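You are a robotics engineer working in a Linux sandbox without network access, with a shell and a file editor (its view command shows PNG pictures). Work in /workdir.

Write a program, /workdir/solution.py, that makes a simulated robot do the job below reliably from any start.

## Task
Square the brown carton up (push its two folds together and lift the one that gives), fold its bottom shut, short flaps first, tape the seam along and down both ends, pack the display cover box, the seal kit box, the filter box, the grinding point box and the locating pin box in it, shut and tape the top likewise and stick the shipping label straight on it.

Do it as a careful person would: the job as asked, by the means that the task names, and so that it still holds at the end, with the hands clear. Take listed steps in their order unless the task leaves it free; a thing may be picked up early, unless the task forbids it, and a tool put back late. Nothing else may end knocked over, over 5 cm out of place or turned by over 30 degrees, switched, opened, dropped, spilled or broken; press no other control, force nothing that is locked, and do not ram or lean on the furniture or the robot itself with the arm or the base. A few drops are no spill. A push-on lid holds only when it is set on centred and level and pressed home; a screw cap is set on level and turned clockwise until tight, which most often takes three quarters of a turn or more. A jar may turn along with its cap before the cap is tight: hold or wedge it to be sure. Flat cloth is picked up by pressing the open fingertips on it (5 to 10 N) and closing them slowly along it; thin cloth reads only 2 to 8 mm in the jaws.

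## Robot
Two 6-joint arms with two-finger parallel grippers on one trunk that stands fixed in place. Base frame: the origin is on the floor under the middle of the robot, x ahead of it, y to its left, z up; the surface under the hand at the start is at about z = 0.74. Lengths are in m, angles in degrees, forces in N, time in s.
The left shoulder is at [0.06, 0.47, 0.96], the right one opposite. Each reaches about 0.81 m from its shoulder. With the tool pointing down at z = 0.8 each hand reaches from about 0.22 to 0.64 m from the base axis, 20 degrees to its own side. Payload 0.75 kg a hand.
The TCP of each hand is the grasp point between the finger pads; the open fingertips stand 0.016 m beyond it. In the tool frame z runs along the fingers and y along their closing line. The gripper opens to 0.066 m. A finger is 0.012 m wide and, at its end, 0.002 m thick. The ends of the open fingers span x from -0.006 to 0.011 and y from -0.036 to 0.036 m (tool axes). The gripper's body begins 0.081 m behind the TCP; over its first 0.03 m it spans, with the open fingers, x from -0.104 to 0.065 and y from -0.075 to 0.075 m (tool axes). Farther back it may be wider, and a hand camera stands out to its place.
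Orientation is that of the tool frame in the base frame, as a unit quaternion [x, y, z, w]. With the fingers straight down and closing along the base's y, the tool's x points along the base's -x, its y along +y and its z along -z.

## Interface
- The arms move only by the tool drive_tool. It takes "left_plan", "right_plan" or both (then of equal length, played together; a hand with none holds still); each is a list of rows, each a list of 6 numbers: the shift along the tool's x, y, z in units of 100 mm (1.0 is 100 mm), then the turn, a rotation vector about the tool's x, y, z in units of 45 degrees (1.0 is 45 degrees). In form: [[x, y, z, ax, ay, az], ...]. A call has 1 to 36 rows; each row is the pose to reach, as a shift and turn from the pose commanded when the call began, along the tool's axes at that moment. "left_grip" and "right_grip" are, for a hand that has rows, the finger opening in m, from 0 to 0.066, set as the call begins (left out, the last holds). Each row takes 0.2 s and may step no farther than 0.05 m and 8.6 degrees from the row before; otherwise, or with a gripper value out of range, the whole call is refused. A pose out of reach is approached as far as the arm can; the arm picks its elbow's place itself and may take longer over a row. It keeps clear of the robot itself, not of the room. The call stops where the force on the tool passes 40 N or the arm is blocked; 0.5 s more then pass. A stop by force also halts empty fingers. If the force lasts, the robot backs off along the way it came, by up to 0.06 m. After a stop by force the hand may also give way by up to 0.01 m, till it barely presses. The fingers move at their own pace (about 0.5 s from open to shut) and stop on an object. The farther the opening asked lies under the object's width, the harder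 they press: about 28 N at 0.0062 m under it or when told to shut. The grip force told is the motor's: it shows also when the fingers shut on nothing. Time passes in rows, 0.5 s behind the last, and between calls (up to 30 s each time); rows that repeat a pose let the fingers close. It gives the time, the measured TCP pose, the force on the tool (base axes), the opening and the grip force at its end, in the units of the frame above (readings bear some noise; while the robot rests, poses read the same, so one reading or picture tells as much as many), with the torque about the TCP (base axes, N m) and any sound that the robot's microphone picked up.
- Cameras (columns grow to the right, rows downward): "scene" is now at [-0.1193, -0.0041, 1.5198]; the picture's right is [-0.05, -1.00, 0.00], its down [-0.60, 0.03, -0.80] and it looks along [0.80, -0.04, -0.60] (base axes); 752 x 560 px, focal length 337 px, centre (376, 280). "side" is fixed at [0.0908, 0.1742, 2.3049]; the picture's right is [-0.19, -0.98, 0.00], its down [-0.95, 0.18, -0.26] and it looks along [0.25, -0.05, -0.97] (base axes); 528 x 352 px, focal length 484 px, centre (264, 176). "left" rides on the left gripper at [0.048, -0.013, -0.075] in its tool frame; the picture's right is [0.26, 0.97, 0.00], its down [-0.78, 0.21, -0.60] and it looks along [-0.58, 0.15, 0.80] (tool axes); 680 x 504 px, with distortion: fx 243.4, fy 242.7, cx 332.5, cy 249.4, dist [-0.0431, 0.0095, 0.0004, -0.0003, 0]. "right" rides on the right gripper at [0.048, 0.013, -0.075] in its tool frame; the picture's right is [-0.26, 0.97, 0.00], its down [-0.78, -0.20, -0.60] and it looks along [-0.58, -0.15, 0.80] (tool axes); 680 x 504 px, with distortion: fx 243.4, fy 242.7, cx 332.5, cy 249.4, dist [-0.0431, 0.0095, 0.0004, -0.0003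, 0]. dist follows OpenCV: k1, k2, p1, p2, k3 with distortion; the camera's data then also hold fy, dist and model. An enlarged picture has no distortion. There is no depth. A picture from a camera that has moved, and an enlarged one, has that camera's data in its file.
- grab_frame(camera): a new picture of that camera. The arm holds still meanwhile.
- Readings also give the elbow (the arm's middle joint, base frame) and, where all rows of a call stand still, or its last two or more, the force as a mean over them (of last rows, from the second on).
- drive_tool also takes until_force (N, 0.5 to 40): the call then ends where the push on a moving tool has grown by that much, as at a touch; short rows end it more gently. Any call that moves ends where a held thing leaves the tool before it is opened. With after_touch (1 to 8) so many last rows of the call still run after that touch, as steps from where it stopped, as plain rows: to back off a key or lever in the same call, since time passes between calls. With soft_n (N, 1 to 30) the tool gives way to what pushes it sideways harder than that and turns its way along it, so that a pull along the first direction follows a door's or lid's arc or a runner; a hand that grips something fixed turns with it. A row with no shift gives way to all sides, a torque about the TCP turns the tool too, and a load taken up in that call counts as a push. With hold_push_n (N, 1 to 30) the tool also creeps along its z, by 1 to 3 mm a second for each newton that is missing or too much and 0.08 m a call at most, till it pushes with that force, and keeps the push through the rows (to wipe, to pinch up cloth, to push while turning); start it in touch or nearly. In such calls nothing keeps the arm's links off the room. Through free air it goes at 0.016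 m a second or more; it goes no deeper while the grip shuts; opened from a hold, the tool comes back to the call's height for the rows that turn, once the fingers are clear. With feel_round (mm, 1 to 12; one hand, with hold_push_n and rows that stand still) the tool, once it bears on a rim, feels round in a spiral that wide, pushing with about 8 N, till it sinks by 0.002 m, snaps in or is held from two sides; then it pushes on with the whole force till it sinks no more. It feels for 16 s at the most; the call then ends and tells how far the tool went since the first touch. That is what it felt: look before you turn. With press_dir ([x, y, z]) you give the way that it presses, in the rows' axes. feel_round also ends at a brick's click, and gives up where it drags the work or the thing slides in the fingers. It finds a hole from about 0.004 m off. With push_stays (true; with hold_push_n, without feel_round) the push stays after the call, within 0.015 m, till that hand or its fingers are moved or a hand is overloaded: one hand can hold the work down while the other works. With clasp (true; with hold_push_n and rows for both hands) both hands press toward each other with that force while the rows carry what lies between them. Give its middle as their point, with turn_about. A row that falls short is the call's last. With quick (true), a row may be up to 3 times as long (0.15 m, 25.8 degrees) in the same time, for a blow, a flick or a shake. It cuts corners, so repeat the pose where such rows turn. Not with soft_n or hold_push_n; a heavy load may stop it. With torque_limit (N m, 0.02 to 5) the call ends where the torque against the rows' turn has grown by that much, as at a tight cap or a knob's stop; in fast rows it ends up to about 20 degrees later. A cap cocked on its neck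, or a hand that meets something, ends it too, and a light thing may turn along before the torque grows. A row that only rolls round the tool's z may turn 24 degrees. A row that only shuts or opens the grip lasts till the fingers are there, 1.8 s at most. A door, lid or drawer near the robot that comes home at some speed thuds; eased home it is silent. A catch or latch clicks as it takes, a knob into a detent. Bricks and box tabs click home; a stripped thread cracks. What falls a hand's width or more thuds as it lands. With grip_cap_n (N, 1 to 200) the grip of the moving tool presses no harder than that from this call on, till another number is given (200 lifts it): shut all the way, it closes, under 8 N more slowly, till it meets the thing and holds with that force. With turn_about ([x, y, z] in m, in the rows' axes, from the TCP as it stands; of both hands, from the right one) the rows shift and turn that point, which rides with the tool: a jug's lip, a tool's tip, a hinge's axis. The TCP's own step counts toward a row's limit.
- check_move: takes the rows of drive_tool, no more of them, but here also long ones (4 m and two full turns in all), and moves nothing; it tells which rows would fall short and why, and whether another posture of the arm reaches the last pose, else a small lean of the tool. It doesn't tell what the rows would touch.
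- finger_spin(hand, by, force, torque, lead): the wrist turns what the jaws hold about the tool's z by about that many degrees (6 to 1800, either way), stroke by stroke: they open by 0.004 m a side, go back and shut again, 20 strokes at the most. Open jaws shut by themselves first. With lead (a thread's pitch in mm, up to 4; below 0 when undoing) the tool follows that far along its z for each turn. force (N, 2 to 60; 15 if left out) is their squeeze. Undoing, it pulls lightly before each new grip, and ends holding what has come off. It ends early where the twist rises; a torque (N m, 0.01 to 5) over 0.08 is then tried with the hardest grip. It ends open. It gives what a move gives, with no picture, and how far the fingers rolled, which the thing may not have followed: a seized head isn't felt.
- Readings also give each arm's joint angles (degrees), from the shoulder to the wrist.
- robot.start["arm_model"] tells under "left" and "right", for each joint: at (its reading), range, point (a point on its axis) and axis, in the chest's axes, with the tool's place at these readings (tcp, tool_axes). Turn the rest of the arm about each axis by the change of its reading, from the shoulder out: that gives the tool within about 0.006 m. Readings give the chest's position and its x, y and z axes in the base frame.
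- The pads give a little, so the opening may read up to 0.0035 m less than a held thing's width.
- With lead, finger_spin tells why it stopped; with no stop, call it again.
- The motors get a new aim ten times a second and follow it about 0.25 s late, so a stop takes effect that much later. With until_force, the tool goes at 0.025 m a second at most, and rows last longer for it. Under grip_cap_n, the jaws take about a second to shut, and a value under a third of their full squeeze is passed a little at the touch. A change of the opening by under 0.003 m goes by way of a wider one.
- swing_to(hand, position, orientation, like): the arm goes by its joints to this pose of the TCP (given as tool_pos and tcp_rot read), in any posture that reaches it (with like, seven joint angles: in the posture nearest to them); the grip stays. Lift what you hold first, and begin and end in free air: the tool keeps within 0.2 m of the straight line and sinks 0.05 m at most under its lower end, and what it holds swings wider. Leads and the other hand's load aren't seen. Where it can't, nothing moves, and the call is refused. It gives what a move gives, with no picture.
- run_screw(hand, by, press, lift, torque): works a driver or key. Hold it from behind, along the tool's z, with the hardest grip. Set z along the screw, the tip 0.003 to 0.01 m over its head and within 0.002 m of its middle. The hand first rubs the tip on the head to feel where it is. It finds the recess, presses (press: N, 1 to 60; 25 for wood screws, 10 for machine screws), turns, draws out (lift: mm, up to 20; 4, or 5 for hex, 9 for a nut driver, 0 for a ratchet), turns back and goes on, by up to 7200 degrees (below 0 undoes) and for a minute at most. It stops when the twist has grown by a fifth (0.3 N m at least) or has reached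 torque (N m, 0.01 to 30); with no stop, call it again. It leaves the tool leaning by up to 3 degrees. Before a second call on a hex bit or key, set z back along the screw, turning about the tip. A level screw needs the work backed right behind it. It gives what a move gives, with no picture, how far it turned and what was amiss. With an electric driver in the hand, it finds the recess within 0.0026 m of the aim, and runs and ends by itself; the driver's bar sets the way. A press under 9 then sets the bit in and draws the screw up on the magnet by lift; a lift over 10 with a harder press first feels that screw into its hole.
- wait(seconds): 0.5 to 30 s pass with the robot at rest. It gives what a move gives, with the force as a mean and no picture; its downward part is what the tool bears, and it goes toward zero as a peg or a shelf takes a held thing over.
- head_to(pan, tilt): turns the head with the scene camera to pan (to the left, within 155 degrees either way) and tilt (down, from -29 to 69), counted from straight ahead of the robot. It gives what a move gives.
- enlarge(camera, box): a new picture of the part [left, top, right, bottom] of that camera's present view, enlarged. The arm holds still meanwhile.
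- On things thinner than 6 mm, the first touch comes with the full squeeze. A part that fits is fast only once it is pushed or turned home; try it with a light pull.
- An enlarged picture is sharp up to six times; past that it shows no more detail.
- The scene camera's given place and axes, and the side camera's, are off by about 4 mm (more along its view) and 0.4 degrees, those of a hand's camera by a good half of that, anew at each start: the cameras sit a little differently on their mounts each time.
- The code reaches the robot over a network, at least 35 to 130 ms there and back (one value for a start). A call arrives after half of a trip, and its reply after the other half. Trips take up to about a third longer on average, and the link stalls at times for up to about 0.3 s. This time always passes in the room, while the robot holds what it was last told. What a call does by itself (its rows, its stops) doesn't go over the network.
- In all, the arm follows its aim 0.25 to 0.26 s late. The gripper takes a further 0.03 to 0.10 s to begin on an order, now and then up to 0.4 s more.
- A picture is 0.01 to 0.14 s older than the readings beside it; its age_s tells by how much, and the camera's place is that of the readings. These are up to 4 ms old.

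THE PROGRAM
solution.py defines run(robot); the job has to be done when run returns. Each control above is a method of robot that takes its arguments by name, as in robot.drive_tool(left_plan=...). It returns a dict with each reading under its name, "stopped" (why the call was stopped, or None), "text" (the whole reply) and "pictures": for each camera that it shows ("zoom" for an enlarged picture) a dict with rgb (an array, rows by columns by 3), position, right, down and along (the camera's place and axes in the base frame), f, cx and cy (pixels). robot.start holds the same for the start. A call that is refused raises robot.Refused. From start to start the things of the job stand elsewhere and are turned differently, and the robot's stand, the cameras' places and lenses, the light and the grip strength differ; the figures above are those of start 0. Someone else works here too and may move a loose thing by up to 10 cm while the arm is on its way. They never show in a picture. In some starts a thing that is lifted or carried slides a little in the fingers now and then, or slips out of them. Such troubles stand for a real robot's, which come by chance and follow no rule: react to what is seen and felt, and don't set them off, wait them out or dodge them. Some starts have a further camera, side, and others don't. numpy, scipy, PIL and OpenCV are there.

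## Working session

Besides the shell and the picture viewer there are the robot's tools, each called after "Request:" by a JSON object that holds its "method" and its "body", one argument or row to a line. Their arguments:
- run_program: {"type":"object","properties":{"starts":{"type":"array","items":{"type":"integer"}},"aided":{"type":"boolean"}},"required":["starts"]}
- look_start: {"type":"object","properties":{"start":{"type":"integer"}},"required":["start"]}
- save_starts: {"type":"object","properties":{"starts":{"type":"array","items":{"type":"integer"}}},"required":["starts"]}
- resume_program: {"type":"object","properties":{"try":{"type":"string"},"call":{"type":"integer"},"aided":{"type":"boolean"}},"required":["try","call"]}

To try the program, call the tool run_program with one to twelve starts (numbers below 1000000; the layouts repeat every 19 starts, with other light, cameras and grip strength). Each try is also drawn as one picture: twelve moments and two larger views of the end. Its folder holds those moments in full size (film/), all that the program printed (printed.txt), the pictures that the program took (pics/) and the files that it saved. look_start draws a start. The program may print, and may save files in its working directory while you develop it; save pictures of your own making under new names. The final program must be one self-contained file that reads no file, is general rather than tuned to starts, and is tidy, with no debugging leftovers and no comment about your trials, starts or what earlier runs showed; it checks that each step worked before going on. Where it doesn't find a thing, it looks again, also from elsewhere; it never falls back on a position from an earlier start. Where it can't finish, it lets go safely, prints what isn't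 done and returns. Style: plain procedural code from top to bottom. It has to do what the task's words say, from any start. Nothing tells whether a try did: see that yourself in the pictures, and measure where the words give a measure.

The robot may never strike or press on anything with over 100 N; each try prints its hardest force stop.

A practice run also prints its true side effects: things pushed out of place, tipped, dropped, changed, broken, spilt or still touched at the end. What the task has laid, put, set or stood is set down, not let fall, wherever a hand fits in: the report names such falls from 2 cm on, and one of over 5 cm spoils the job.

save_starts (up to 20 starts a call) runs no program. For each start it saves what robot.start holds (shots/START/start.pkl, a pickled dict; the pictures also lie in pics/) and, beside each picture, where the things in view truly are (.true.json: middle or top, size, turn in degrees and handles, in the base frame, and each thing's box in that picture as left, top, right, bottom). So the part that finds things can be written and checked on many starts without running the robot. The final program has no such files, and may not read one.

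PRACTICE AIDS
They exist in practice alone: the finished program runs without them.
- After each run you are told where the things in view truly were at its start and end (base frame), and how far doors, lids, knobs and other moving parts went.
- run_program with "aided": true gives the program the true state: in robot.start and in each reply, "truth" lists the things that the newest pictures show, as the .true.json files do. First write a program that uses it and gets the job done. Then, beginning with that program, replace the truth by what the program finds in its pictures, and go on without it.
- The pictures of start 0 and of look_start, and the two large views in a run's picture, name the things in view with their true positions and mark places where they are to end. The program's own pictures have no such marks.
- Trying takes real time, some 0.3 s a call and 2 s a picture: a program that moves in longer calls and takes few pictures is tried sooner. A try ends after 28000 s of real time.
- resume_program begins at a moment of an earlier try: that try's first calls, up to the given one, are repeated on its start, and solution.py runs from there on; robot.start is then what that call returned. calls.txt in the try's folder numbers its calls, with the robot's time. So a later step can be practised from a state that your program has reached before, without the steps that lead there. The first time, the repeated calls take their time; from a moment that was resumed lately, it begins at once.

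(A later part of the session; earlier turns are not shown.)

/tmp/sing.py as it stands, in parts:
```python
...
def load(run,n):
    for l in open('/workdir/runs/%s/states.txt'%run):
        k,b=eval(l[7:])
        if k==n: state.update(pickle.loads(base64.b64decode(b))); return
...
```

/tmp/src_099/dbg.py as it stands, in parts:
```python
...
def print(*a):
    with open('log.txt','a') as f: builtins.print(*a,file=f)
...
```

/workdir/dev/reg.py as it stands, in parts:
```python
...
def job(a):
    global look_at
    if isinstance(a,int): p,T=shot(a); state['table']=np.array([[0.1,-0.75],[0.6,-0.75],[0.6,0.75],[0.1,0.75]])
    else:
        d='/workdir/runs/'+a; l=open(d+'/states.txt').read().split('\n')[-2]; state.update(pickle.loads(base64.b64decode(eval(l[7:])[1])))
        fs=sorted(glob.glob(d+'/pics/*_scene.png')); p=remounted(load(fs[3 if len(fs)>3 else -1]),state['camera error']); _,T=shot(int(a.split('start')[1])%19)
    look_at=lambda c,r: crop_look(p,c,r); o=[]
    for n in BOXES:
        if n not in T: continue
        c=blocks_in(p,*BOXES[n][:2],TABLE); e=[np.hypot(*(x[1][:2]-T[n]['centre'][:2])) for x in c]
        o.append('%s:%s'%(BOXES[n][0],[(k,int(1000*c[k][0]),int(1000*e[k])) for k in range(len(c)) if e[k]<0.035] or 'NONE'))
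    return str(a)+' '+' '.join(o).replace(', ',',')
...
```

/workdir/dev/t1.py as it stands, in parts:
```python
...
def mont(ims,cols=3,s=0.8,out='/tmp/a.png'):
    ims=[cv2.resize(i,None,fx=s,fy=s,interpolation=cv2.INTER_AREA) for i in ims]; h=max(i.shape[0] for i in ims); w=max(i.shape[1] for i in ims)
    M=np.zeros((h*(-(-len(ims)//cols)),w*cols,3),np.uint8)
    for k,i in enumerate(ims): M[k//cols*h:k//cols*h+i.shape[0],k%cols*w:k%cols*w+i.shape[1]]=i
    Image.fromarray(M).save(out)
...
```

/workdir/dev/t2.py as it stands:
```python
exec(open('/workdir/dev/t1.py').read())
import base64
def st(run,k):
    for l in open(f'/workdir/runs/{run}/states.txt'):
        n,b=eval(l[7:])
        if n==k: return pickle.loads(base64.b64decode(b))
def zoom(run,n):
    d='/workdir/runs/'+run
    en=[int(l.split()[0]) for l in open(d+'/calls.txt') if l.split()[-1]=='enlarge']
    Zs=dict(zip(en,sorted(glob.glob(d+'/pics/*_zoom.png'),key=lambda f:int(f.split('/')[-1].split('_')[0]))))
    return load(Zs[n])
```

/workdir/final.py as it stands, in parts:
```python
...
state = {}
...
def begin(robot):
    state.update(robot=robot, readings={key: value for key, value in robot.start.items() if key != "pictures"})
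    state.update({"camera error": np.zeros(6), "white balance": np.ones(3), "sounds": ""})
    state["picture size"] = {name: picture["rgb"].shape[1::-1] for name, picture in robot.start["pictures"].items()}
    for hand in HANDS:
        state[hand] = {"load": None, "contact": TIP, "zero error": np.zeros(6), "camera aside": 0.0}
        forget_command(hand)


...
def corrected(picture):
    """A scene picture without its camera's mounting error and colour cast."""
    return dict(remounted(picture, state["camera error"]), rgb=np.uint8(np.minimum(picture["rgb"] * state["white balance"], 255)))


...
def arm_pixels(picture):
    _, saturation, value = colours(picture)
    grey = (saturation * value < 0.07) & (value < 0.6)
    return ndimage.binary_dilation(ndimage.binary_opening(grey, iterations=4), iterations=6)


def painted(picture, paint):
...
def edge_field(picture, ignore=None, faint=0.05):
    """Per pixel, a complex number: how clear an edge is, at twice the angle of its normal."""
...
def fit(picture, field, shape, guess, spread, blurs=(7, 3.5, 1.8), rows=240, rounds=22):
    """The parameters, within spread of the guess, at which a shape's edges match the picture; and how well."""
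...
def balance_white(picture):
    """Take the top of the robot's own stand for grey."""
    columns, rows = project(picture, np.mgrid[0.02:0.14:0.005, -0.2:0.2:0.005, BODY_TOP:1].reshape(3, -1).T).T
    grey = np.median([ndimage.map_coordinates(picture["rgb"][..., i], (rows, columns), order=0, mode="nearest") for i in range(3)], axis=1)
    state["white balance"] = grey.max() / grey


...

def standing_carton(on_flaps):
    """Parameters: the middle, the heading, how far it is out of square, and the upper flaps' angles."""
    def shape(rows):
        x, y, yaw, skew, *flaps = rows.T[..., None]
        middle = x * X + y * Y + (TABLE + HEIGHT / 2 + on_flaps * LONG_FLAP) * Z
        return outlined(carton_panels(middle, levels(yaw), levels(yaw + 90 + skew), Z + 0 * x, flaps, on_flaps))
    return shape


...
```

View /tmp/a.png

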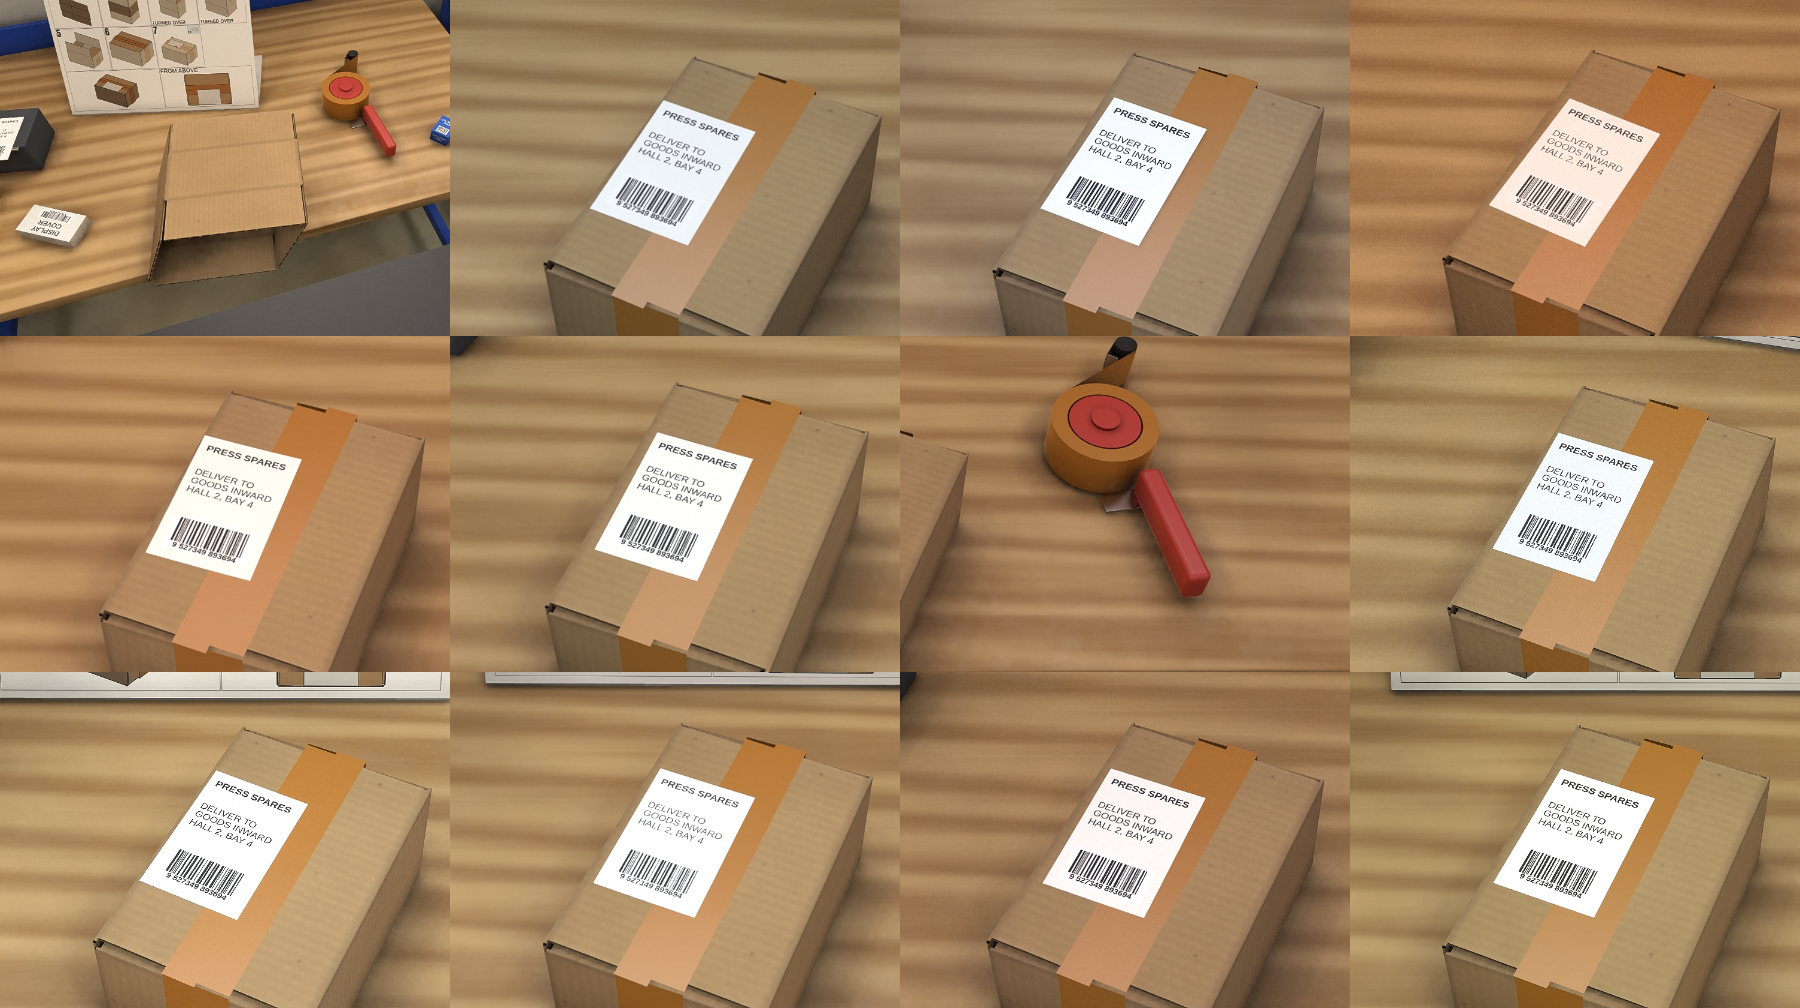

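View /workdir/runs/099_start133/film.png

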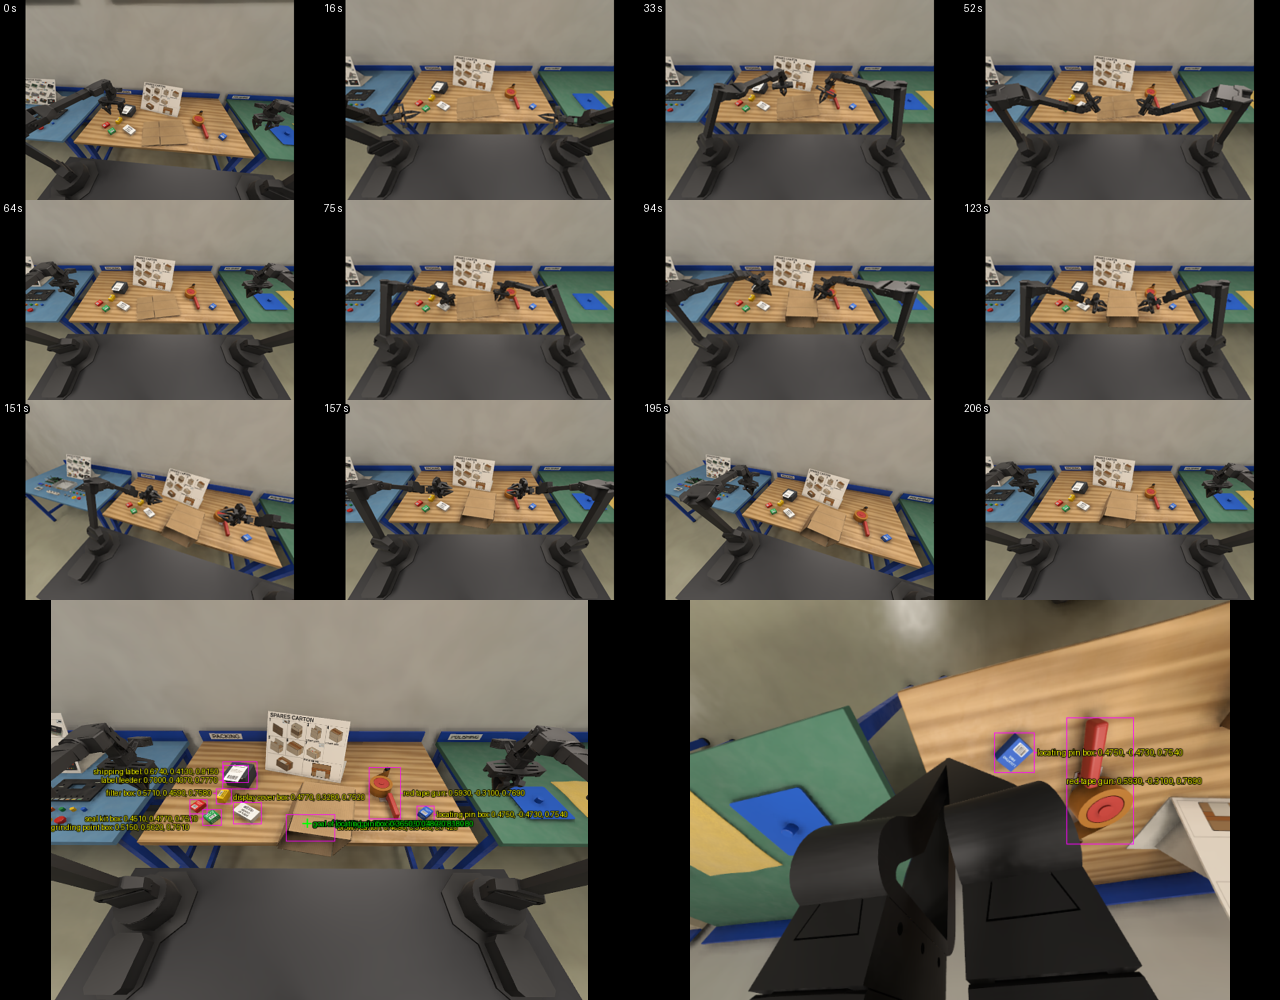

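```bash
cd /workdir; cat src/z_run.py; sed -n '/^def see_to_square/,$p' src/d_square.py; sed -n 225,345p src/f_tape.py; python3 -c "
import cv2,numpy as np,glob
ims=[cv2.resize(cv2.imread('runs/099_start133/pics/%d_zoom.png'%s),(600,448)) for s in (109,119,122,131,137,146)]
cv2.imwrite('/tmp/a.png',np.vstack([np.hstack(ims[i:i+3]) for i in (0,3)]))"; grep -n enlarge runs/099_start139/calls.txt | tail -60 | cut -d: -f2 | tr '\n' ';'
```

```text
# ---------------------------------------------------------------- the job

def shut_short_flaps(tilts, long_flaps):
    for _ in range(3):
        fold_short_flaps(*state["carton"], top_height(), tilts)
        park()
        if min(find_carton((85, 85, long_flaps, long_flaps))[:2]) > 68:
            return
    raise Trouble("the short flaps do not stay down")


def shut_long_flaps(start):
    place = state["carton"]
    for _ in range(3):
        if fold_long_flaps(*state["carton"], top_height(), start) and match_carton(SHUT, 2):
            return
        move_both([raised({hand: measured(hand) for hand in HANDS}, 0.09)])
        park()
        if abs(find_carton((85, 85, 20, 10), leeway=45)[3]) < 12:
            turn_by_flap(*place)
    raise Trouble("the long flaps do not go down")


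def shut_bottom():
    stand_bottom_up(); mark('stood')
    shut_short_flaps((45, 45), 0); mark('short')
    turn_by_flap(work_place(-0.03), level(WORK_HEADING))
    find_carton((85, 85, 0, 0))
    shut_long_flaps(0)


def pack():
    turn_over(work_place(0.01), level(WORK_HEADING)); mark('over')
    spread_long_flaps(*state["carton"])
    park()
    if max(find_carton((0, 0, SPREAD, SPREAD))[2:]) > SPREAD + 20:
        raise Trouble("the long flaps do not stay open")
    mark('spread')
    pack_boxes()


def shut_top():
    find_carton((0, 0, SPREAD, SPREAD))
    shut_short_flaps((35, 15), SPREAD); mark('short')
    shut_long_flaps(SPREAD)


def let_go():
    """Lay the gun down if it is held, and take the hands out of the way."""
    if state["right"]["load"] and holds_gun():
        shift("right", 0.08 * Z)
        put_gun_back()
    for hand in HANDS:
        state[hand].update(contact=TIP, load=None)
        forget_command(hand)
        move(**{hand: over(hand, wanted(hand), 1.0)})
    park()


STEPS = (("finding the things", get_ready), ("squaring up", square_up), ("shutting the bottom", shut_bottom),
         ("taping the bottom", tape_seam), ("packing", pack), ("shutting the top", shut_top),
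         ("taping the top", tape_seam), ("labelling", stick_label))


def run(robot):
    begin(robot)
    for done, (name, step) in enumerate(STEPS):
        try:
            step(); mark(name); cart()
        except (Trouble, robot.Refused) as trouble:
            print(f"Stopped: {trouble}. Not done: {', '.join(name for name, _ in STEPS[done:])}.")
            try:
                let_go()
            except (Trouble, robot.Refused):
                print("The hands could not be taken away.")
            return
def see_to_square():
    """Find the lying carton, and erect it anew while it leans or has fallen back."""
    for _ in range(6):
        try:
            middle, along, erected = search("carton", lambda: find_lying_carton(*state["carton"])); cart()
        except Trouble:
            park()
            middle, along, erected = search("carton", find_fallen_carton); cart()
        state["carton"] = middle, along
        if erected > 86:
            return
        if erected < 12:
            open_flat_carton()
            continue
        start, stance = (erected - 3, choose_stance(middle, along)) if erected < 45 else (min(erected, 80), (0, (0, 0)))
        come_down(at_folds(middle, along, start, stance, gap=0.02), 0.1, right_grip=FORK)
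        move_both([at_folds(middle, along, start, stance, force) for force in (0, np.interp(start, (26, 50), (12, 6)))], step=0.01)
        erect(middle, along, stance, start)
    raise Trouble("the carton does not stay square")


def square_up():
    open_flat_carton()
    see_to_square()
    move(right=[shifted(ready, -0.1 * Y), ready])
    sight_gun()
    state["roll at rest"] = state["roll"]
    roll(-0.145, -0.027, rise)
    settle("right")
    _, stuck = run_down_wall(-AT_WALL, rise, push)
    roll(-AT_WALL, -0.027, rise, push(), follow=False)
    heard = roll(-AT_WALL, -0.005, rise, push())
    heard += roll(-AT_WALL, -0.002, rise - 2, 3) + roll(-AT_WALL, 0.013, rise - 2, 2)
    match_carton(SHUT, 2)
    heard += roll(-0.095, 0.016, rise - 2, 1.5, follow=False)
    sight_gun()
    heard += roll(-0.09, ROLLER_RADIUS, rise - 6, 2, TOP_PUSH)
    for ahead in (-0.07, -0.045):
        heard += roll(ahead, ROLLER_RADIUS, 75, 2, TOP_PUSH, follow=not gun_gives_way())
    if not stuck or "snap" in heard or heard.count("rip") < 2:
        raise Mishap


def tape_near_end():
    """The rest of the seam and the near wall, then the cut."""
    heard = ""
    for ahead in (-0.015, 0.015, 0.04, 0.065):
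        heard += roll(ahead, ROLLER_RADIUS, 75, 1.5, TOP_PUSH, follow=ahead > 0.04 and not gun_gives_way())
    for rise in (75, 50, 30):
        heard += roll(0.09, ROLLER_RADIUS, rise, 0, 9, follow=rise < 75 or not gun_gives_way())
    for ahead, up, down in ((0.106, 0.012, 7), (0.116, 0.014, 1), (0.13, 0.01, 0)):
        heard += roll(ahead, up, 30, 0, down)
    heard += "".join(roll(AT_WALL, -0.006, 30, -push) for push in (0, 3.5, 5.5, 7))
    if "snap" in heard:
        raise Mishap
    up, _ = run_down_wall(AT_WALL, 30, lambda: -7); note('near wall', up, _)
    cut_tape(up)


def cut_tape(up):
    """Tip the gun until its blade meets the tape, and draw it away."""
    for rise in (38, 45, 52, 60):
        if "snap" in roll(AT_WALL, up, rise, -5, follow=False):
            break
    roll(0.16, up, rise, follow=False)
    roll(0.17, 1 - top_height(), 60, follow=False)


def lift_gun_off():
    """Raise the gun from wherever it is, until any tape on it has torn off."""
    centre, along = state["carton"]
    ahead = (centre - roller_place()) @ along
    clear = ahead + 0.025 * np.sign(ahead) * (roller_place()[2] < top_height())
    rise = np.degrees(np.arcsin(np.clip(-(measured("right")[1] @ state["gun"][0])[2, 0], -1, 1)))
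    roll(clear, roller_place()[2] - top_height(), rise, follow=False)
    roll(clear, HIGH - top_height(), 60, follow=False)


def change_hold(hold):
    state["hold"] = hold
    move(left=[shifted(measured("left"), 0.04 * Z), shifted(hold, 0.04 * Z), shifted(hold, 0), hold], step=0.025)


def beside_seam(centre, along):
    left = np.cross(Z, along)
    return tip_at(centre + top_height() * Z + 0.03 * along + 0.058 * left, aim(heading(-left), 35), -18 * Z)


def tape_shows():
    """Whether the scene camera sees tape all along the seam and on the near wall: redder than the card beside it, or glaring."""
    centre, along = state["carton"]
    top, right = centre + top_height() * Z, np.cross(along, Z)
    picture = look_at(top - 0.03 * along, 0.15)
    light = np.log(cv2.GaussianBlur(np.float32(picture["rgb"]) + 5, (0, 0), 2))
    spots = np.array([top + ahead * along for ahead in np.linspace(-0.095, 0.095, 11)]
                     + [top - LENGTH / 2 * along - down * Z for down in (0.016, 0.03)])

    def seen(aside):
        pixels = np.float32(project(picture, spots + aside * right) - 0.5)[None]
        samples = cv2.remap(light, pixels, None, cv2.INTER_LINEAR, borderMode=cv2.BORDER_REPLICATE)[0]
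        return samples @ np.array([(2, -1.5, 0), (1, 0, 0), (0, 0, 0.7)]).T

    contrast = (np.maximum(seen(0.006), seen(0.014)) - seen(0.038)).max(axis=1); note('tape shows', contrast.round(2)); cv2.imwrite('s%04d.jpg' % DEV['n'], picture['rgb'][:, :, ::-1])
    return (contrast[:-2] > 0.06).mean() > 0.4 and (contrast[-2:] > 0.1).all()


def tape_seam():
    """One strip along the seam and down both ends, while the left hand holds the flaps shut."""
    beside = laid_before = False
    for _ in range(4):
        if beside:
            change_hold(astride_seam(*state["carton"]))
        take_gun(); mark('gun')
        move(left=state["hold"], step=0.009)
        beside = False
        try:
            tape_far_end()
            change_hold(beside_seam(*state["carton"]))
            beside = True
            find_carton(SHUT, leeway=2); cart(); mark('aside')
            tape_near_end()
            laid = True
        except Mishap:
            lift_gun_off(); note('STRIP FAILED')
            laid = False
        if not holds_gun():
            raise Trouble("the tape gun is lost")
        shift("right", -0.22 * Y)
        find_carton(SHUT, leeway=2)
        taped, laid_before = laid and (laid_before or tape_shows()), laid or laid_before; note('TAPED', taped); mark('taped')
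        put_gun_back()
        if taped:
            break
    shift("left", 0.1 * Z)
    park("left")
    if not taped or min(find_carton(SHUT)[2:]) < 78:
        raise Trouble("the tape does not hold")
438 652.2 s enlarge;439 653.1 s enlarge;441 655.1 s enlarge;442 656.0 s enlarge;444 658.7 s enlarge;446 661.4 s enlarge;448 663.6 s enlarge;452 672.0 s enlarge;463 692.3 s enlarge;466 694.7 s enlarge;469 699.8 s enlarge;478 717.0 s enlarge;479 717.8 s enlarge;481 721.2 s enlarge;483 723.3 s enlarge;485 725.1 s enlarge;488 728.2 s enlarge;490 729.8 s enlarge;492 731.8 s enlarge;493 732.8 s enlarge;495 734.7 s enlarge;496 735.7 s enlarge;498 738.2 s enlarge;500 740.8 s enlarge;502 742.9 s enlarge;506 751.5 s enlarge;517 771.8 s enlarge;520 774.4 s enlarge;523 779.2 s enlarge;533 797.6 s enlarge;534 798.5 s enlarge;536 802.8 s enlarge;539 808.1 s enlarge;543 819.9 s enlarge;554 839.2 s enlarge;557 841.7 s enlarge;560 846.7 s enlarge;571 866.2 s enlarge;574 871.0 s enlarge;592 903.2 s enlarge;595 905.6 s enlarge;598 910.2 s enlarge;608 928.2 s enlarge;609 929.1 s enlarge;611 932.5 s enlarge;613 934.7 s enlarge;615 936.6 s enlarge;617 938.2 s enlarge;619 940.0 s enlarge;622 943.2 s enlarge;624 944.6 s enlarge;626 946.3 s enlarge;627 947.0 s enlarge;629 949.3 s enlarge;630 950.3 s enlarge;632 953.1 s enlarge;634 955.9 s enlarge;636 958.2 s enlarge;640 966.9 s enlarge;651 987.3 s enlarge;
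```

View /tmp/a.png

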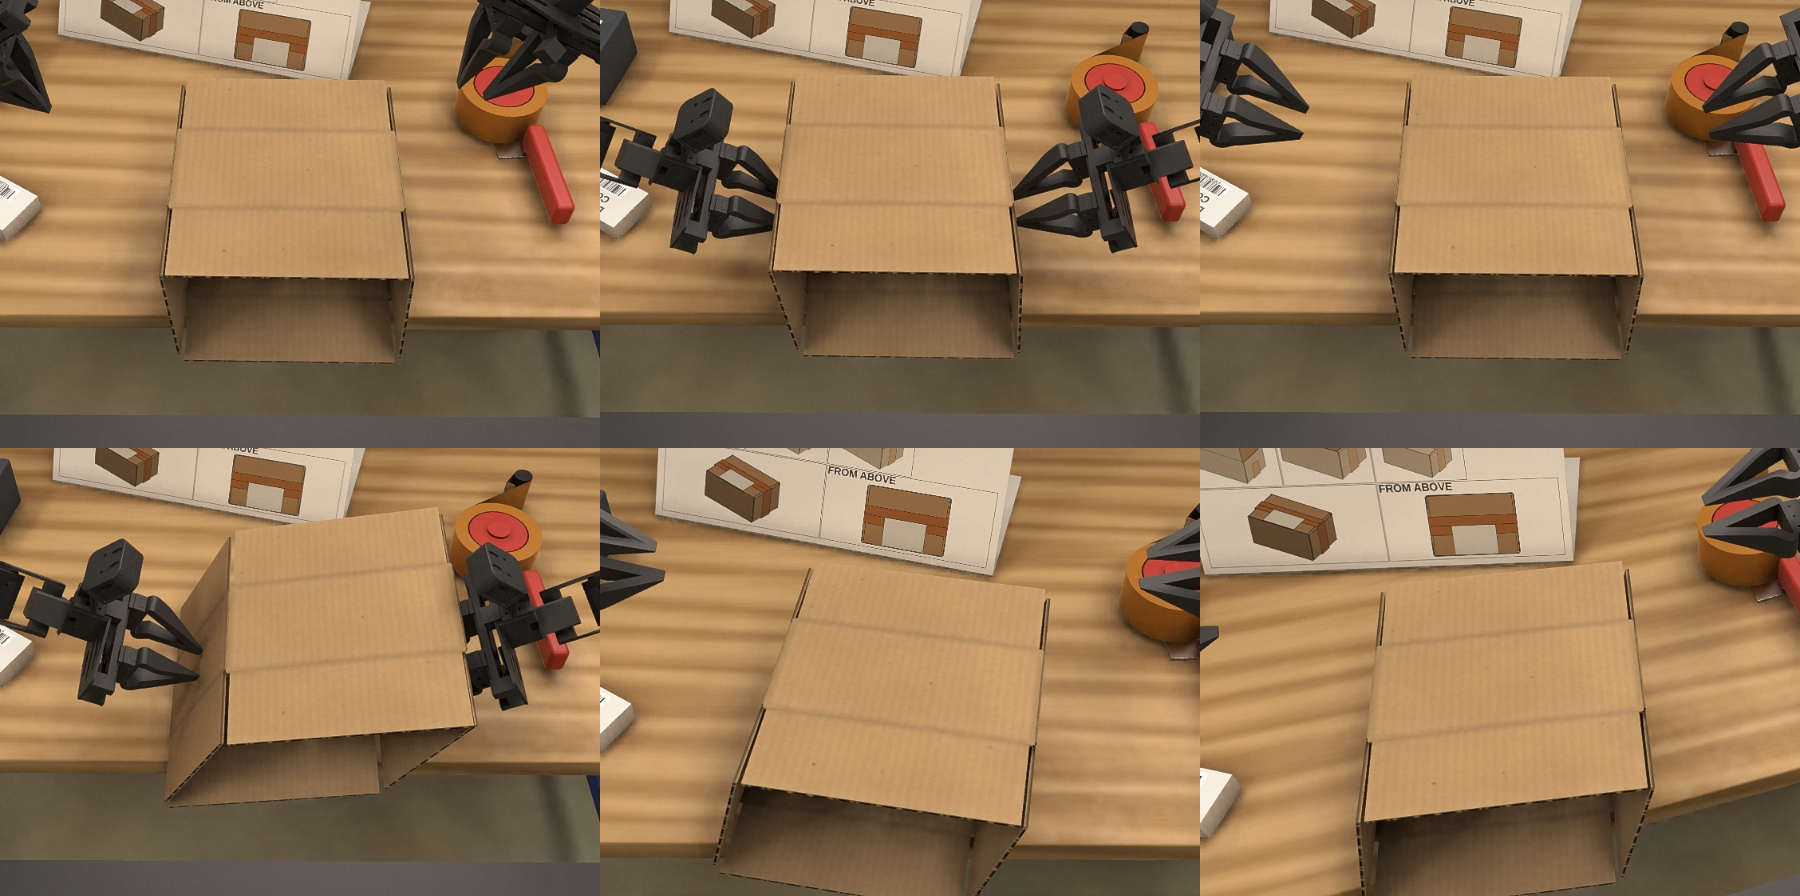

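```bash
cd /workdir; cat > /tmp/t.py <<'E'
exec(open('dev/t2.py').read())
state["camera error"]=np.zeros(6)
d='runs/099_start133/pics/'
balance_white(load(sorted(glob.glob(d+'*_scene.png'))[2])); print(state['white balance'])
for n in (109,119,122,131,137):
    p=corrected(load(d+'%d_zoom.png'%n)); ignore=arm_pixels(p)|ndimage.binary_dilation(painted(p,'white'),iterations=6); F=edge_field(p,ignore)
    for er,sp in ((92,(0.03,0.045,10,9)),(70,(0.07,0.11,18,60))):
        found,m=fit(p,F,lying_carton,(0.40,0.03,-92,er),sp); print(n,found,round(m,3))
    if n>130:
        found,m=fit(p,F,standing_carton(True),(0.42,0,-90,0,0,0,0,0),(0.12,0.12,35,10,25,25,25,25)); print('standing',found,m)
d='runs/099_start139/'
en=[int(l.split()[0]) for l in open(d+'calls.txt') if l.split()[-1]=='enlarge']
Zs=dict(zip(en,sorted(glob.glob(d+'pics/*_zoom.png'))))
mont([load(Zs[n])['rgb'] for n in (448,452,463,502,506,517,533,536,539,543,554,571,574,636,640,651)],4,0.6)
E
python3 /tmp/t.py
```

```text
[1.     1.0617 1.1169]
109 [  0.3975  -0.015  -90.1313  88.1302] 0.256
109 [  0.3984   0.001  -90.1321  82.1472] 0.248
119 [  0.4003  -0.015  -90.7453  89.1065] 0.222
119 [  0.4004  -0.034  -91.2199  96.4937] 0.283
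122 [  0.3992  -0.015  -90.6081  83.0001] 0.224
122 [  0.3978  -0.0412 -90.336   91.8993] 0.283
131 [  0.4003  -0.0125 -90.2679  83.0008] 0.085
131 [  0.4026  -0.0725 -89.3555  87.4404] 0.198
standing [  0.3844  -0.0791 -84.9522  -5.1474  17.2061   3.5717   2.508  -24.9995] 0.16835333407991995
137 [   0.3951    0.0118 -100.0708   83.0003] 0.234
137 [  0.4013   0.0362 -99.3013  73.6103] 0.29
standing [  0.3916  -0.0049 -99.9024  -1.0111   2.0668  25.     -10.0726   3.1488] 0.15062433559639968
```

View /tmp/a.png

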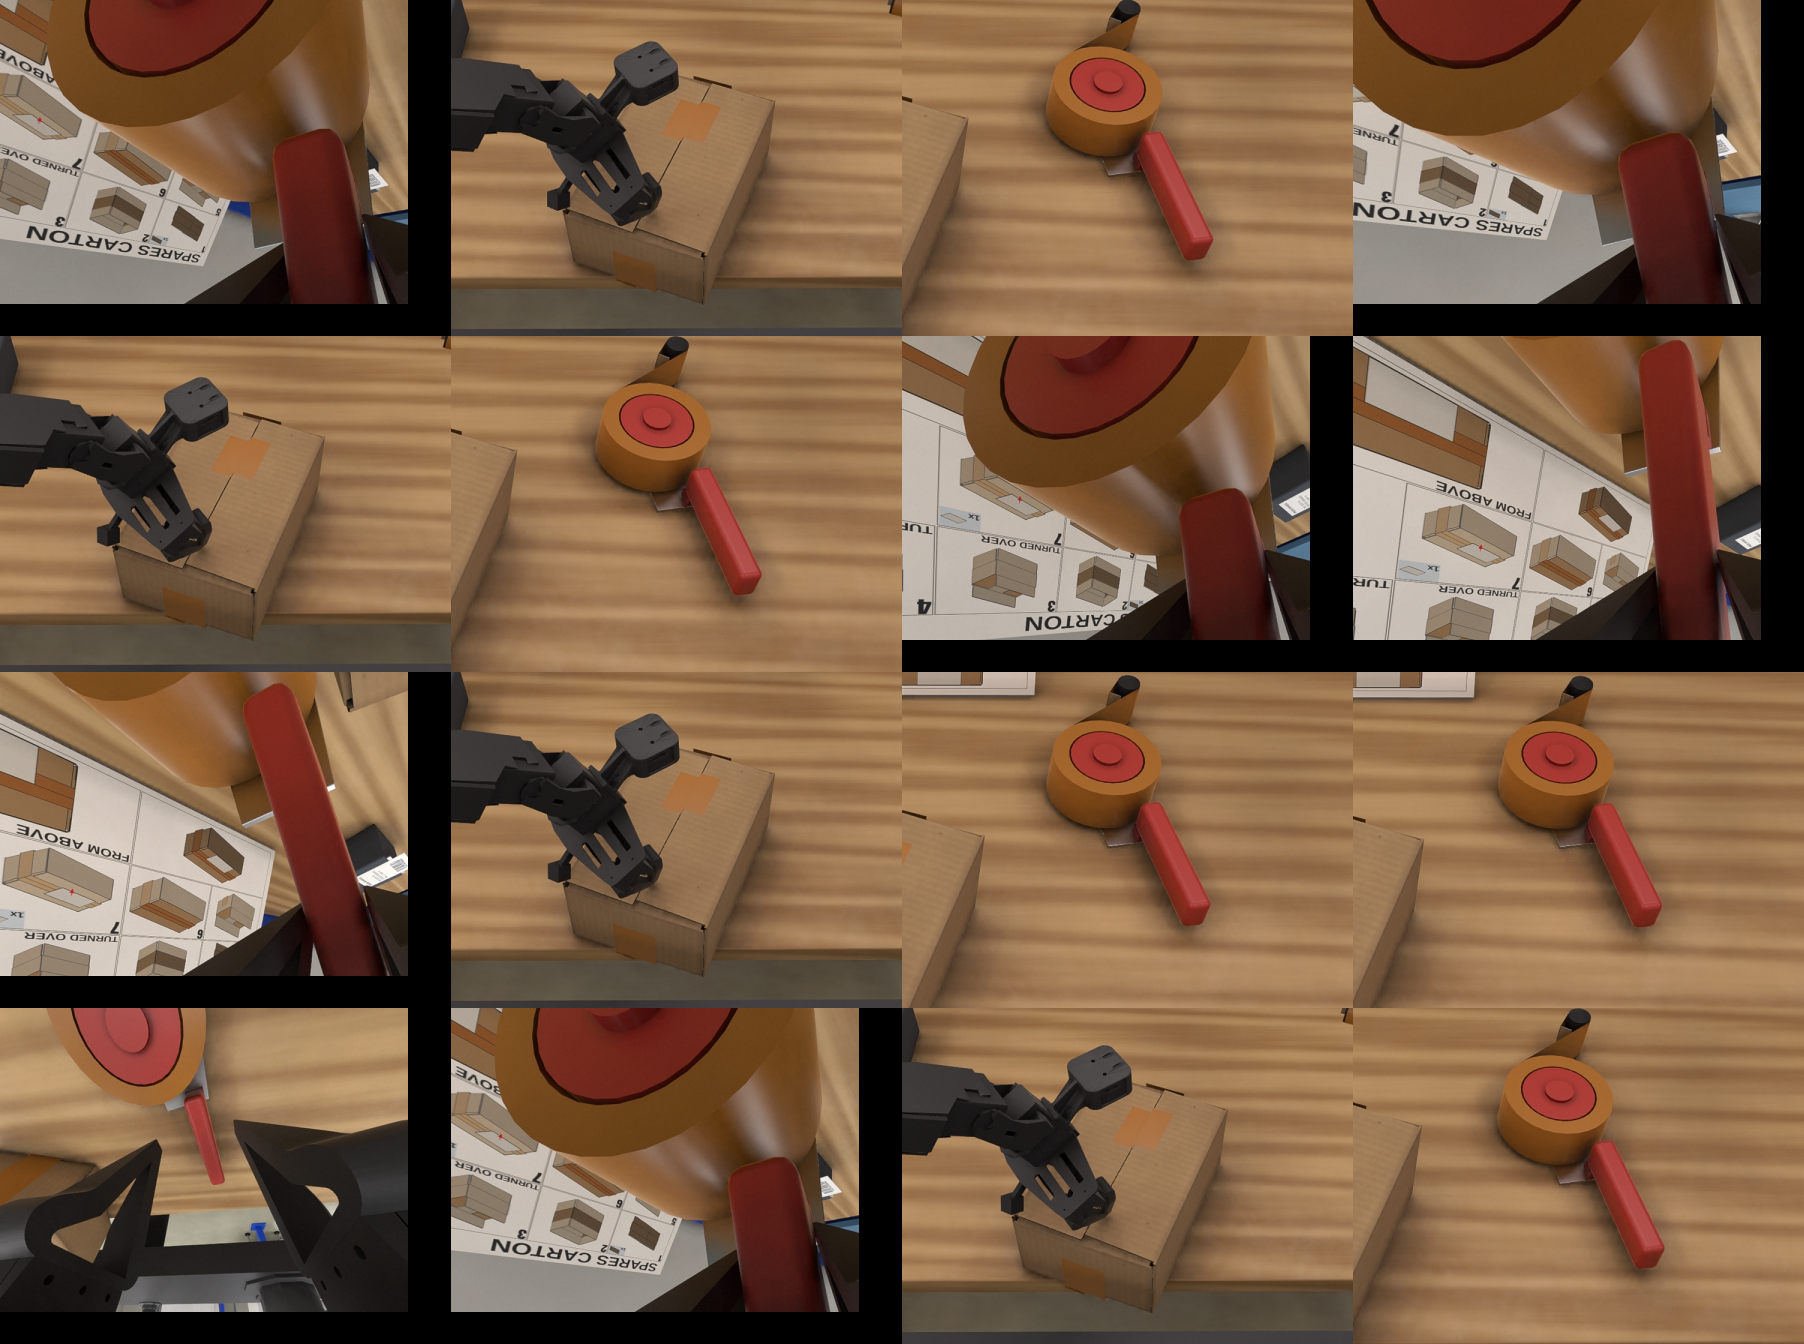

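```bash
cd /workdir; sed -n 1,226p src/f_tape.py; sed -n 415,452p runs/099_start139/calls.txt | tr '\n' ';'; echo; sed -n 474,506p runs/099_start139/calls.txt | tr '\n' ';'; echo;  grep -n . runs/099_start138/calls.txt | sed -n 405,452p | cut -d: -f2| tr '\n' ';'
```

```text
# ---------------------------------------------------------------- taping

GUN_WEIGHT, GUN_MASS_CENTRE = 4.5, vec(0.11, 0.005, 0)
GUN_GRIP = vec(0.045, 0, -0.005)
GUN_SLIP = vec(0.01, 0, -0.002)         # in the tool frame, as it droops
GUN_DROOP = 45                          # lifted, it turns in the jaws until its tail meets the gripper
GUN_LEAN = 2                            # keeps it against that stop when it is pressed down
WALL_PUSH, TOP_PUSH = 8, 10
AT_WALL = LENGTH / 2 + ROLLER_RADIUS


class Mishap(Exception):
    """This strip of tape has gone wrong; another may be laid."""


def carry_gun(axes, roller):
    """Note the gun's axes and its roller's place in the tool frame."""
    state["gun"] = axes, roller
    state["right"].update(contact=roller, load=(GUN_WEIGHT, roller + axes @ (GUN_MASS_CENTRE - ROLLER)))


def gun_axes(run, rise):
    """The gun running along run, handle ahead and raised by rise."""
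    u, w = -cos(rise) * run - sin(rise) * Z, np.cross(Z, run)
    return np.column_stack([u, np.cross(w, u), w]) @ rot(Y, GUN_LEAN)


def roller_at(point, run, rise, push=NO_PUSH):
    axes, roller = state["gun"]
    tool = gun_axes(run, rise) @ axes.T
    return pose(point - tool @ roller, tool, push)


def roller_place():
    position, axes, _ = measured("right")
    return position + axes @ state["gun"][1]


def fit_gun(picture, held, spread, hiding=np.zeros((0, 4, 3)), **options):
    """How well a picture shows the gun, and its axes and roller in the tool frame; the search begins from held."""
    (position, tool, _), (axes, roller) = measured("right"), held
    shape = gun_at(picture, position + tool @ (roller - axes @ ROLLER), tool @ axes, GUN_GRIP, tool, hiding)
    found, merit = fit(picture, edge_field(picture), shape, np.zeros(6), spread, **options)
    note('gun', found, round(merit, 2)); sketch(picture, shape, found)
    turned_axes = Rotation.from_rotvec(found[3:], degrees=True).as_matrix() @ axes
    return merit, (turned_axes, roller + found[:3] + (turned_axes - axes) @ (ROLLER - GUN_GRIP))


def follow_gun():
    """The gun turns in the jaws under load: follow that by its roll in the hand's camera."""
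    before, picture = state["roll"], hand_view("right", (0, 0, 0.58, 0.43))
    fits = [fit_gun(picture, before, (0.007, 0.003, 0.007, 4, 12, 14), blurs=(20, 9, 4), rows=160, rounds=18)]
    if fits[0][0] < 0.27:
        fits.append(fit_gun(picture, before, (0.012, 0.005, 0.012, 12, 18, 32), blurs=(30, 15, 8, 4), rows=300))
    merit, (axes, roller) = max(fits, key=lambda each: each[0])
    state["gun unseen"] = 0 if merit > 0.2 else state["gun unseen"] + 1
    if merit > 0.2:
        turn, state["roll"] = axes @ before[0].T, (axes, roller)
        carry_gun(turn @ state["gun"][0], roller + turn @ (state["gun"][1] - before[1]))
    if state["gun unseen"] > 1 or not holds_gun():
        raise Mishap
    centre,along=state['carton']; gstate('h',centre+top_height()*Z,-along)


def gun_twist():
    """By how many degrees the load has pried the handle round between the fingers."""
    return abs(wrap(heading(state["roll"][0][:, 1]) - heading(state["roll at rest"][0][:, 1])))


def gun_gives_way():
    """Whether the gun has lost so much droop that following it farther would straighten the wrist into its dead point."""
    axes = state["gun"][0]
    return np.degrees(np.arctan2(axes[2, 0], -axes[2, 2])) < GUN_DROOP - 8


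def sight_gun():
    """Take the arm's and the hand camera's errors out of the gun's place, with the scene camera."""
    follow_gun()
    centre, along = state["carton"]
    carton = block_shape(vec(LENGTH, WIDTH, HEIGHT), top_height() - HEIGHT)(np.array([[*centre[:2], heading(along)]]))[1][0]
    picture = look_at(roller_place() + 0.1 * Z, 0.15)
    merit, seen = fit_gun(picture, state["gun"], (0.004, 0.004, 0.004, 3, 3, 7), carton)
    if merit > 0.22:
        carry_gun(*seen)
    gstate('s',centre+top_height()*Z,-along)


def gun_arc(handle, u):
    """Poses of the right hand from the lying gun's handle up round its nose; and two high above it, the second turned aside."""
    v = np.cross(Z, u)
    axes, handle = frame(-Z, -v), handle + GUN_HEIGHT * Z
    twist = inverse("right", pose(handle, axes))[5] % 360 - 360
    axes = rot(Z, min(0, twist + 171)) @ axes
    start = handle + GUN_GRIP[0] * u + GUN_GRIP[2] * Z
    nose = start + (ROLLER[0] + ROLLER_RADIUS - GUN_GRIP[0]) * u
    arc = [within_reach("right", pose(nose + rot(v, angle) @ (start - nose), axes)) for angle in np.linspace(0, GUN_DROOP, 6)]
    high = vec(min(start[0], 0.48), start[1], start[2] + 0.27)
    return arc, pose(high, axes), pose(high, rot(Z, -100) @ axes)


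def lead_gun(poses, step):
    """Go through poses, and on after a stop: the handle settling in the jaws can cause one."""
    for _ in range(3):
        if not move(right=poses, step=step) or not holds_gun():
            return
        poses = poses[np.argmin([np.linalg.norm(each[0] - wanted("right")[0]) for each in poses]):]


def bring_gun(target):
    """Go through free air; the swing at the end makes up for any stop on the way."""
    move(right=target, step=0.03)
    swing("right", target)


def gun_is_at(handle, u):
    """Whether the hand's camera shows the roll's red hub where it is expected."""
    picture = hand_view("right", (0, 0, 1, 1))
    hub = handle + rot(Z, heading(u)) @ ROLL + (GUN_HEIGHT + TAPE_WIDTH / 2) * Z
    patches = blobs(ndimage.binary_opening(painted(picture, "red"), iterations=2), 300)
    off = [np.linalg.norm(cv2.minEnclosingCircle(np.float32(on_plane(picture, pixels, hub[2])[:, :2]))[0] - hub[:2]) for pixels in patches]
    note('hub off', np.round(off, 3))
    return min(off, default=1) < 0.016


def holds_gun():
    return 0.014 < opening("right") < 0.03


def take_gun(slipped=False):
    """Take the lying gun by its handle and raise it. Its place is where it lies, unless it slipped there."""
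    for _ in range(4):
        park("right")
        handle, u = state["things"]["gun"] = search("tape gun", find_gun)
        if np.linalg.norm(handle - state["gun's place"][0]) > 0.03 and not slipped:
            state["gun's place"] = handle, u
        arc, high, aside = gun_arc(handle, u)
        swing("right", within_reach("right", shifted(arc[0], 0.1 * Z)))
        grip("right", 0.055)
        if not gun_is_at(handle, u):
            continue
        move(right=arc[0])
        settle("right")
        grip("right", 0, grip_cap_n=12)
        if holds_gun():
            lying = frame(Z, np.cross(Z, u))
            axes = high[1].T @ rot(lying[:, 1], GUN_DROOP) @ lying
            carry_gun(axes, axes @ (ROLLER - GUN_GRIP) + GUN_SLIP)
            state.update({"roll": state["gun"], "gun unseen": 0})
            lead_gun(arc[1:], 0.025)
            if move(right=high, right_grip=0, grip_cap_n=200):
                swing("right", high)
            bring_gun(aside)
            if holds_gun():
                return
            slipped = True
        state["right"].update(contact=TIP, load=None)
        move(right=shifted(wanted("right"), 0.1 * Z), right_grip=0.055, grip_cap_n=200)
    raise Trouble("the tape gun cannot be taken")


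def put_gun_back():
    """Lower the gun onto its nose and lay it on its side; if it slips on the way, take it up again."""
    place, way = state["gun's place"]
    arc, high, aside = gun_arc(place, way)
    for _ in range(4):
        bring_gun(aside)
        bring_gun(high)
        lead_gun([within_reach("right", shifted(arc[-1], 0.06 * Z)), arc[-1]], 0.03)
        state["right"].update(contact=TIP, load=None)
        if holds_gun():
            lead_gun(arc[-2::-1], 0.015); rep('gun down', 'right')
        if holds_gun() and measured("right")[0][2] > arc[0][0][2] + 0.02:
            carry_gun(*state["gun"])
            bring_gun(high)
            continue
        grip("right", 0.055)
        move(right=within_reach("right", shifted(wanted("right"), 0.15 * Z)))
        park("right")
        try:
            handle, u = state["things"]["gun"] = search("tape gun", find_gun); note('gun off', handle - place, heading(u) - heading(way))
        except Trouble:
            break
        if np.linalg.norm(handle - place) < 0.03 and u @ way > cos(18):
            return
        take_gun(slipped=True)
    print("The tape gun does not lie as it did.")


def roll(ahead, up, rise, forward=0.0, down=0.0, follow=True):
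    """Lead the roller to a place told from the seam's middle; the left hand pushes back. Returns what was heard."""
    centre, along = state["carton"]
    state["sounds"] = ""
    stopped = move(left=shifted(state["hold"], 0, state["hold"][2] + 0.7 * forward * along), step=0.009,
                   right=roller_at(centre - ahead * along + (top_height() + up) * Z, -along, rise, -forward * along - down * Z))
    d=roller_place()-centre-top_height()*Z; note('  at %.0f %.0f -> %.0f %.0f'%(ahead*1000,up*1000,-d@along*1000,d[2]*1000), state["sounds"])
    if follow:
        if stopped and stopped != "out of reach":
            raise Mishap
        follow_gun()
    return state["sounds"]


def run_down_wall(ahead, rise, push):
    """Roll down an end wall, at most to its middle. Returns how far, and whether the tape was heard to come off."""
    rips = 0
    for step, up in enumerate((-0.027, -0.027, -0.034, -0.04, -0.046, -0.052)):
        rips += "rip" in roll(ahead, up, rise, push())
        if rips > 1 or (rips and step > 1 and roller_place()[2] < top_height() - 0.05):
            break
    return up, rips > 0


def tape_far_end():
    """The far wall, its edge and the start of the seam."""
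    def push():
        return np.interp(gun_twist(), (7, 15), (WALL_PUSH, 3.5))

    centre, along = state["carton"]
    for rise in (90, 87, 84, 81):
        ready = roller_at(centre + 0.15 * along + (top_height() + 0.025) * Z, -along, rise)
        if wrist_reach("right", ready) < REACH + 0.01:
            break
    move(right=[shifted(ready, -0.1 * Y), ready])
    sight_gun()
415 622.3 s drive_tool;416 624.9 s drive_tool;417 626.5 s drive_tool;418 630.2 s drive_tool;419 631.0 s swing_to;420 631.8 s drive_tool;421 634.7 s drive_tool;422 634.8 s enlarge;423 635.7 s enlarge;424 639.0 s drive_tool;425 639.1 s enlarge;426 641.4 s drive_tool;427 641.5 s enlarge;428 643.1 s drive_tool;429 643.2 s enlarge;430 645.0 s drive_tool;431 645.1 s enlarge;432 646.9 s drive_tool;433 648.1 s drive_tool;434 648.2 s enlarge;435 650.0 s drive_tool;436 650.1 s enlarge;437 652.1 s drive_tool;438 652.2 s enlarge;439 653.1 s enlarge;440 655.0 s drive_tool;441 655.1 s enlarge;442 656.0 s enlarge;443 658.6 s drive_tool;444 658.7 s enlarge;445 661.3 s drive_tool;446 661.4 s enlarge;447 663.5 s drive_tool;448 663.6 s enlarge;449 665.6 s drive_tool;450 669.8 s drive_tool;451 671.9 s drive_tool;452 672.0 s enlarge;
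474 712.2 s drive_tool;475 713.1 s swing_to;476 713.9 s drive_tool;477 716.9 s drive_tool;478 717.0 s enlarge;479 717.8 s enlarge;480 721.1 s drive_tool;481 721.2 s enlarge;482 723.2 s drive_tool;483 723.3 s enlarge;484 725.0 s drive_tool;485 725.1 s enlarge;486 726.9 s drive_tool;487 728.1 s drive_tool;488 728.2 s enlarge;489 729.6 s drive_tool;490 729.8 s enlarge;491 731.7 s drive_tool;492 731.8 s enlarge;493 732.8 s enlarge;494 734.6 s drive_tool;495 734.7 s enlarge;496 735.7 s enlarge;497 738.1 s drive_tool;498 738.2 s enlarge;499 740.7 s drive_tool;500 740.8 s enlarge;501 742.8 s drive_tool;502 742.9 s enlarge;503 744.9 s drive_tool;504 749.4 s drive_tool;505 751.4 s drive_tool;506 751.5 s enlarge;
405 583.7 s enlarge;406 585.5 s drive_tool;407 585.6 s enlarge;408 586.6 s enlarge;409 589.2 s drive_tool;410 589.2 s enlarge;411 591.9 s drive_tool;412 592.0 s enlarge;413 594.1 s drive_tool;414 598.1 s drive_tool;415 598.1 s enlarge;416 600.0 s drive_tool;417 601.4 s drive_tool;418 602.6 s drive_tool;419 603.7 s drive_tool;420 605.0 s drive_tool;421 607.6 s drive_tool;422 607.6 s enlarge;423 610.7 s drive_tool;424 610.8 s enlarge;425 612.7 s drive_tool;426 612.7 s enlarge;427 614.7 s drive_tool;428 614.7 s enlarge;429 616.7 s drive_tool;430 616.7 s enlarge;431 618.7 s drive_tool;432 618.7 s enlarge;433 620.4 s drive_tool;434 620.4 s enlarge;435 622.2 s drive_tool;436 622.3 s enlarge;437 624.1 s drive_tool;438 624.1 s enlarge;439 626.2 s drive_tool;440 626.3 s enlarge;441 628.0 s drive_tool;442 628.0 s enlarge;443 629.7 s drive_tool;444 629.8 s enlarge;445 631.5 s drive_tool;446 631.6 s enlarge;447 633.8 s drive_tool;448 635.1 s drive_tool;449 636.5 s drive_tool;450 642.1 s drive_tool;451 644.1 s drive_tool;452 644.1 s enlarge;
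```

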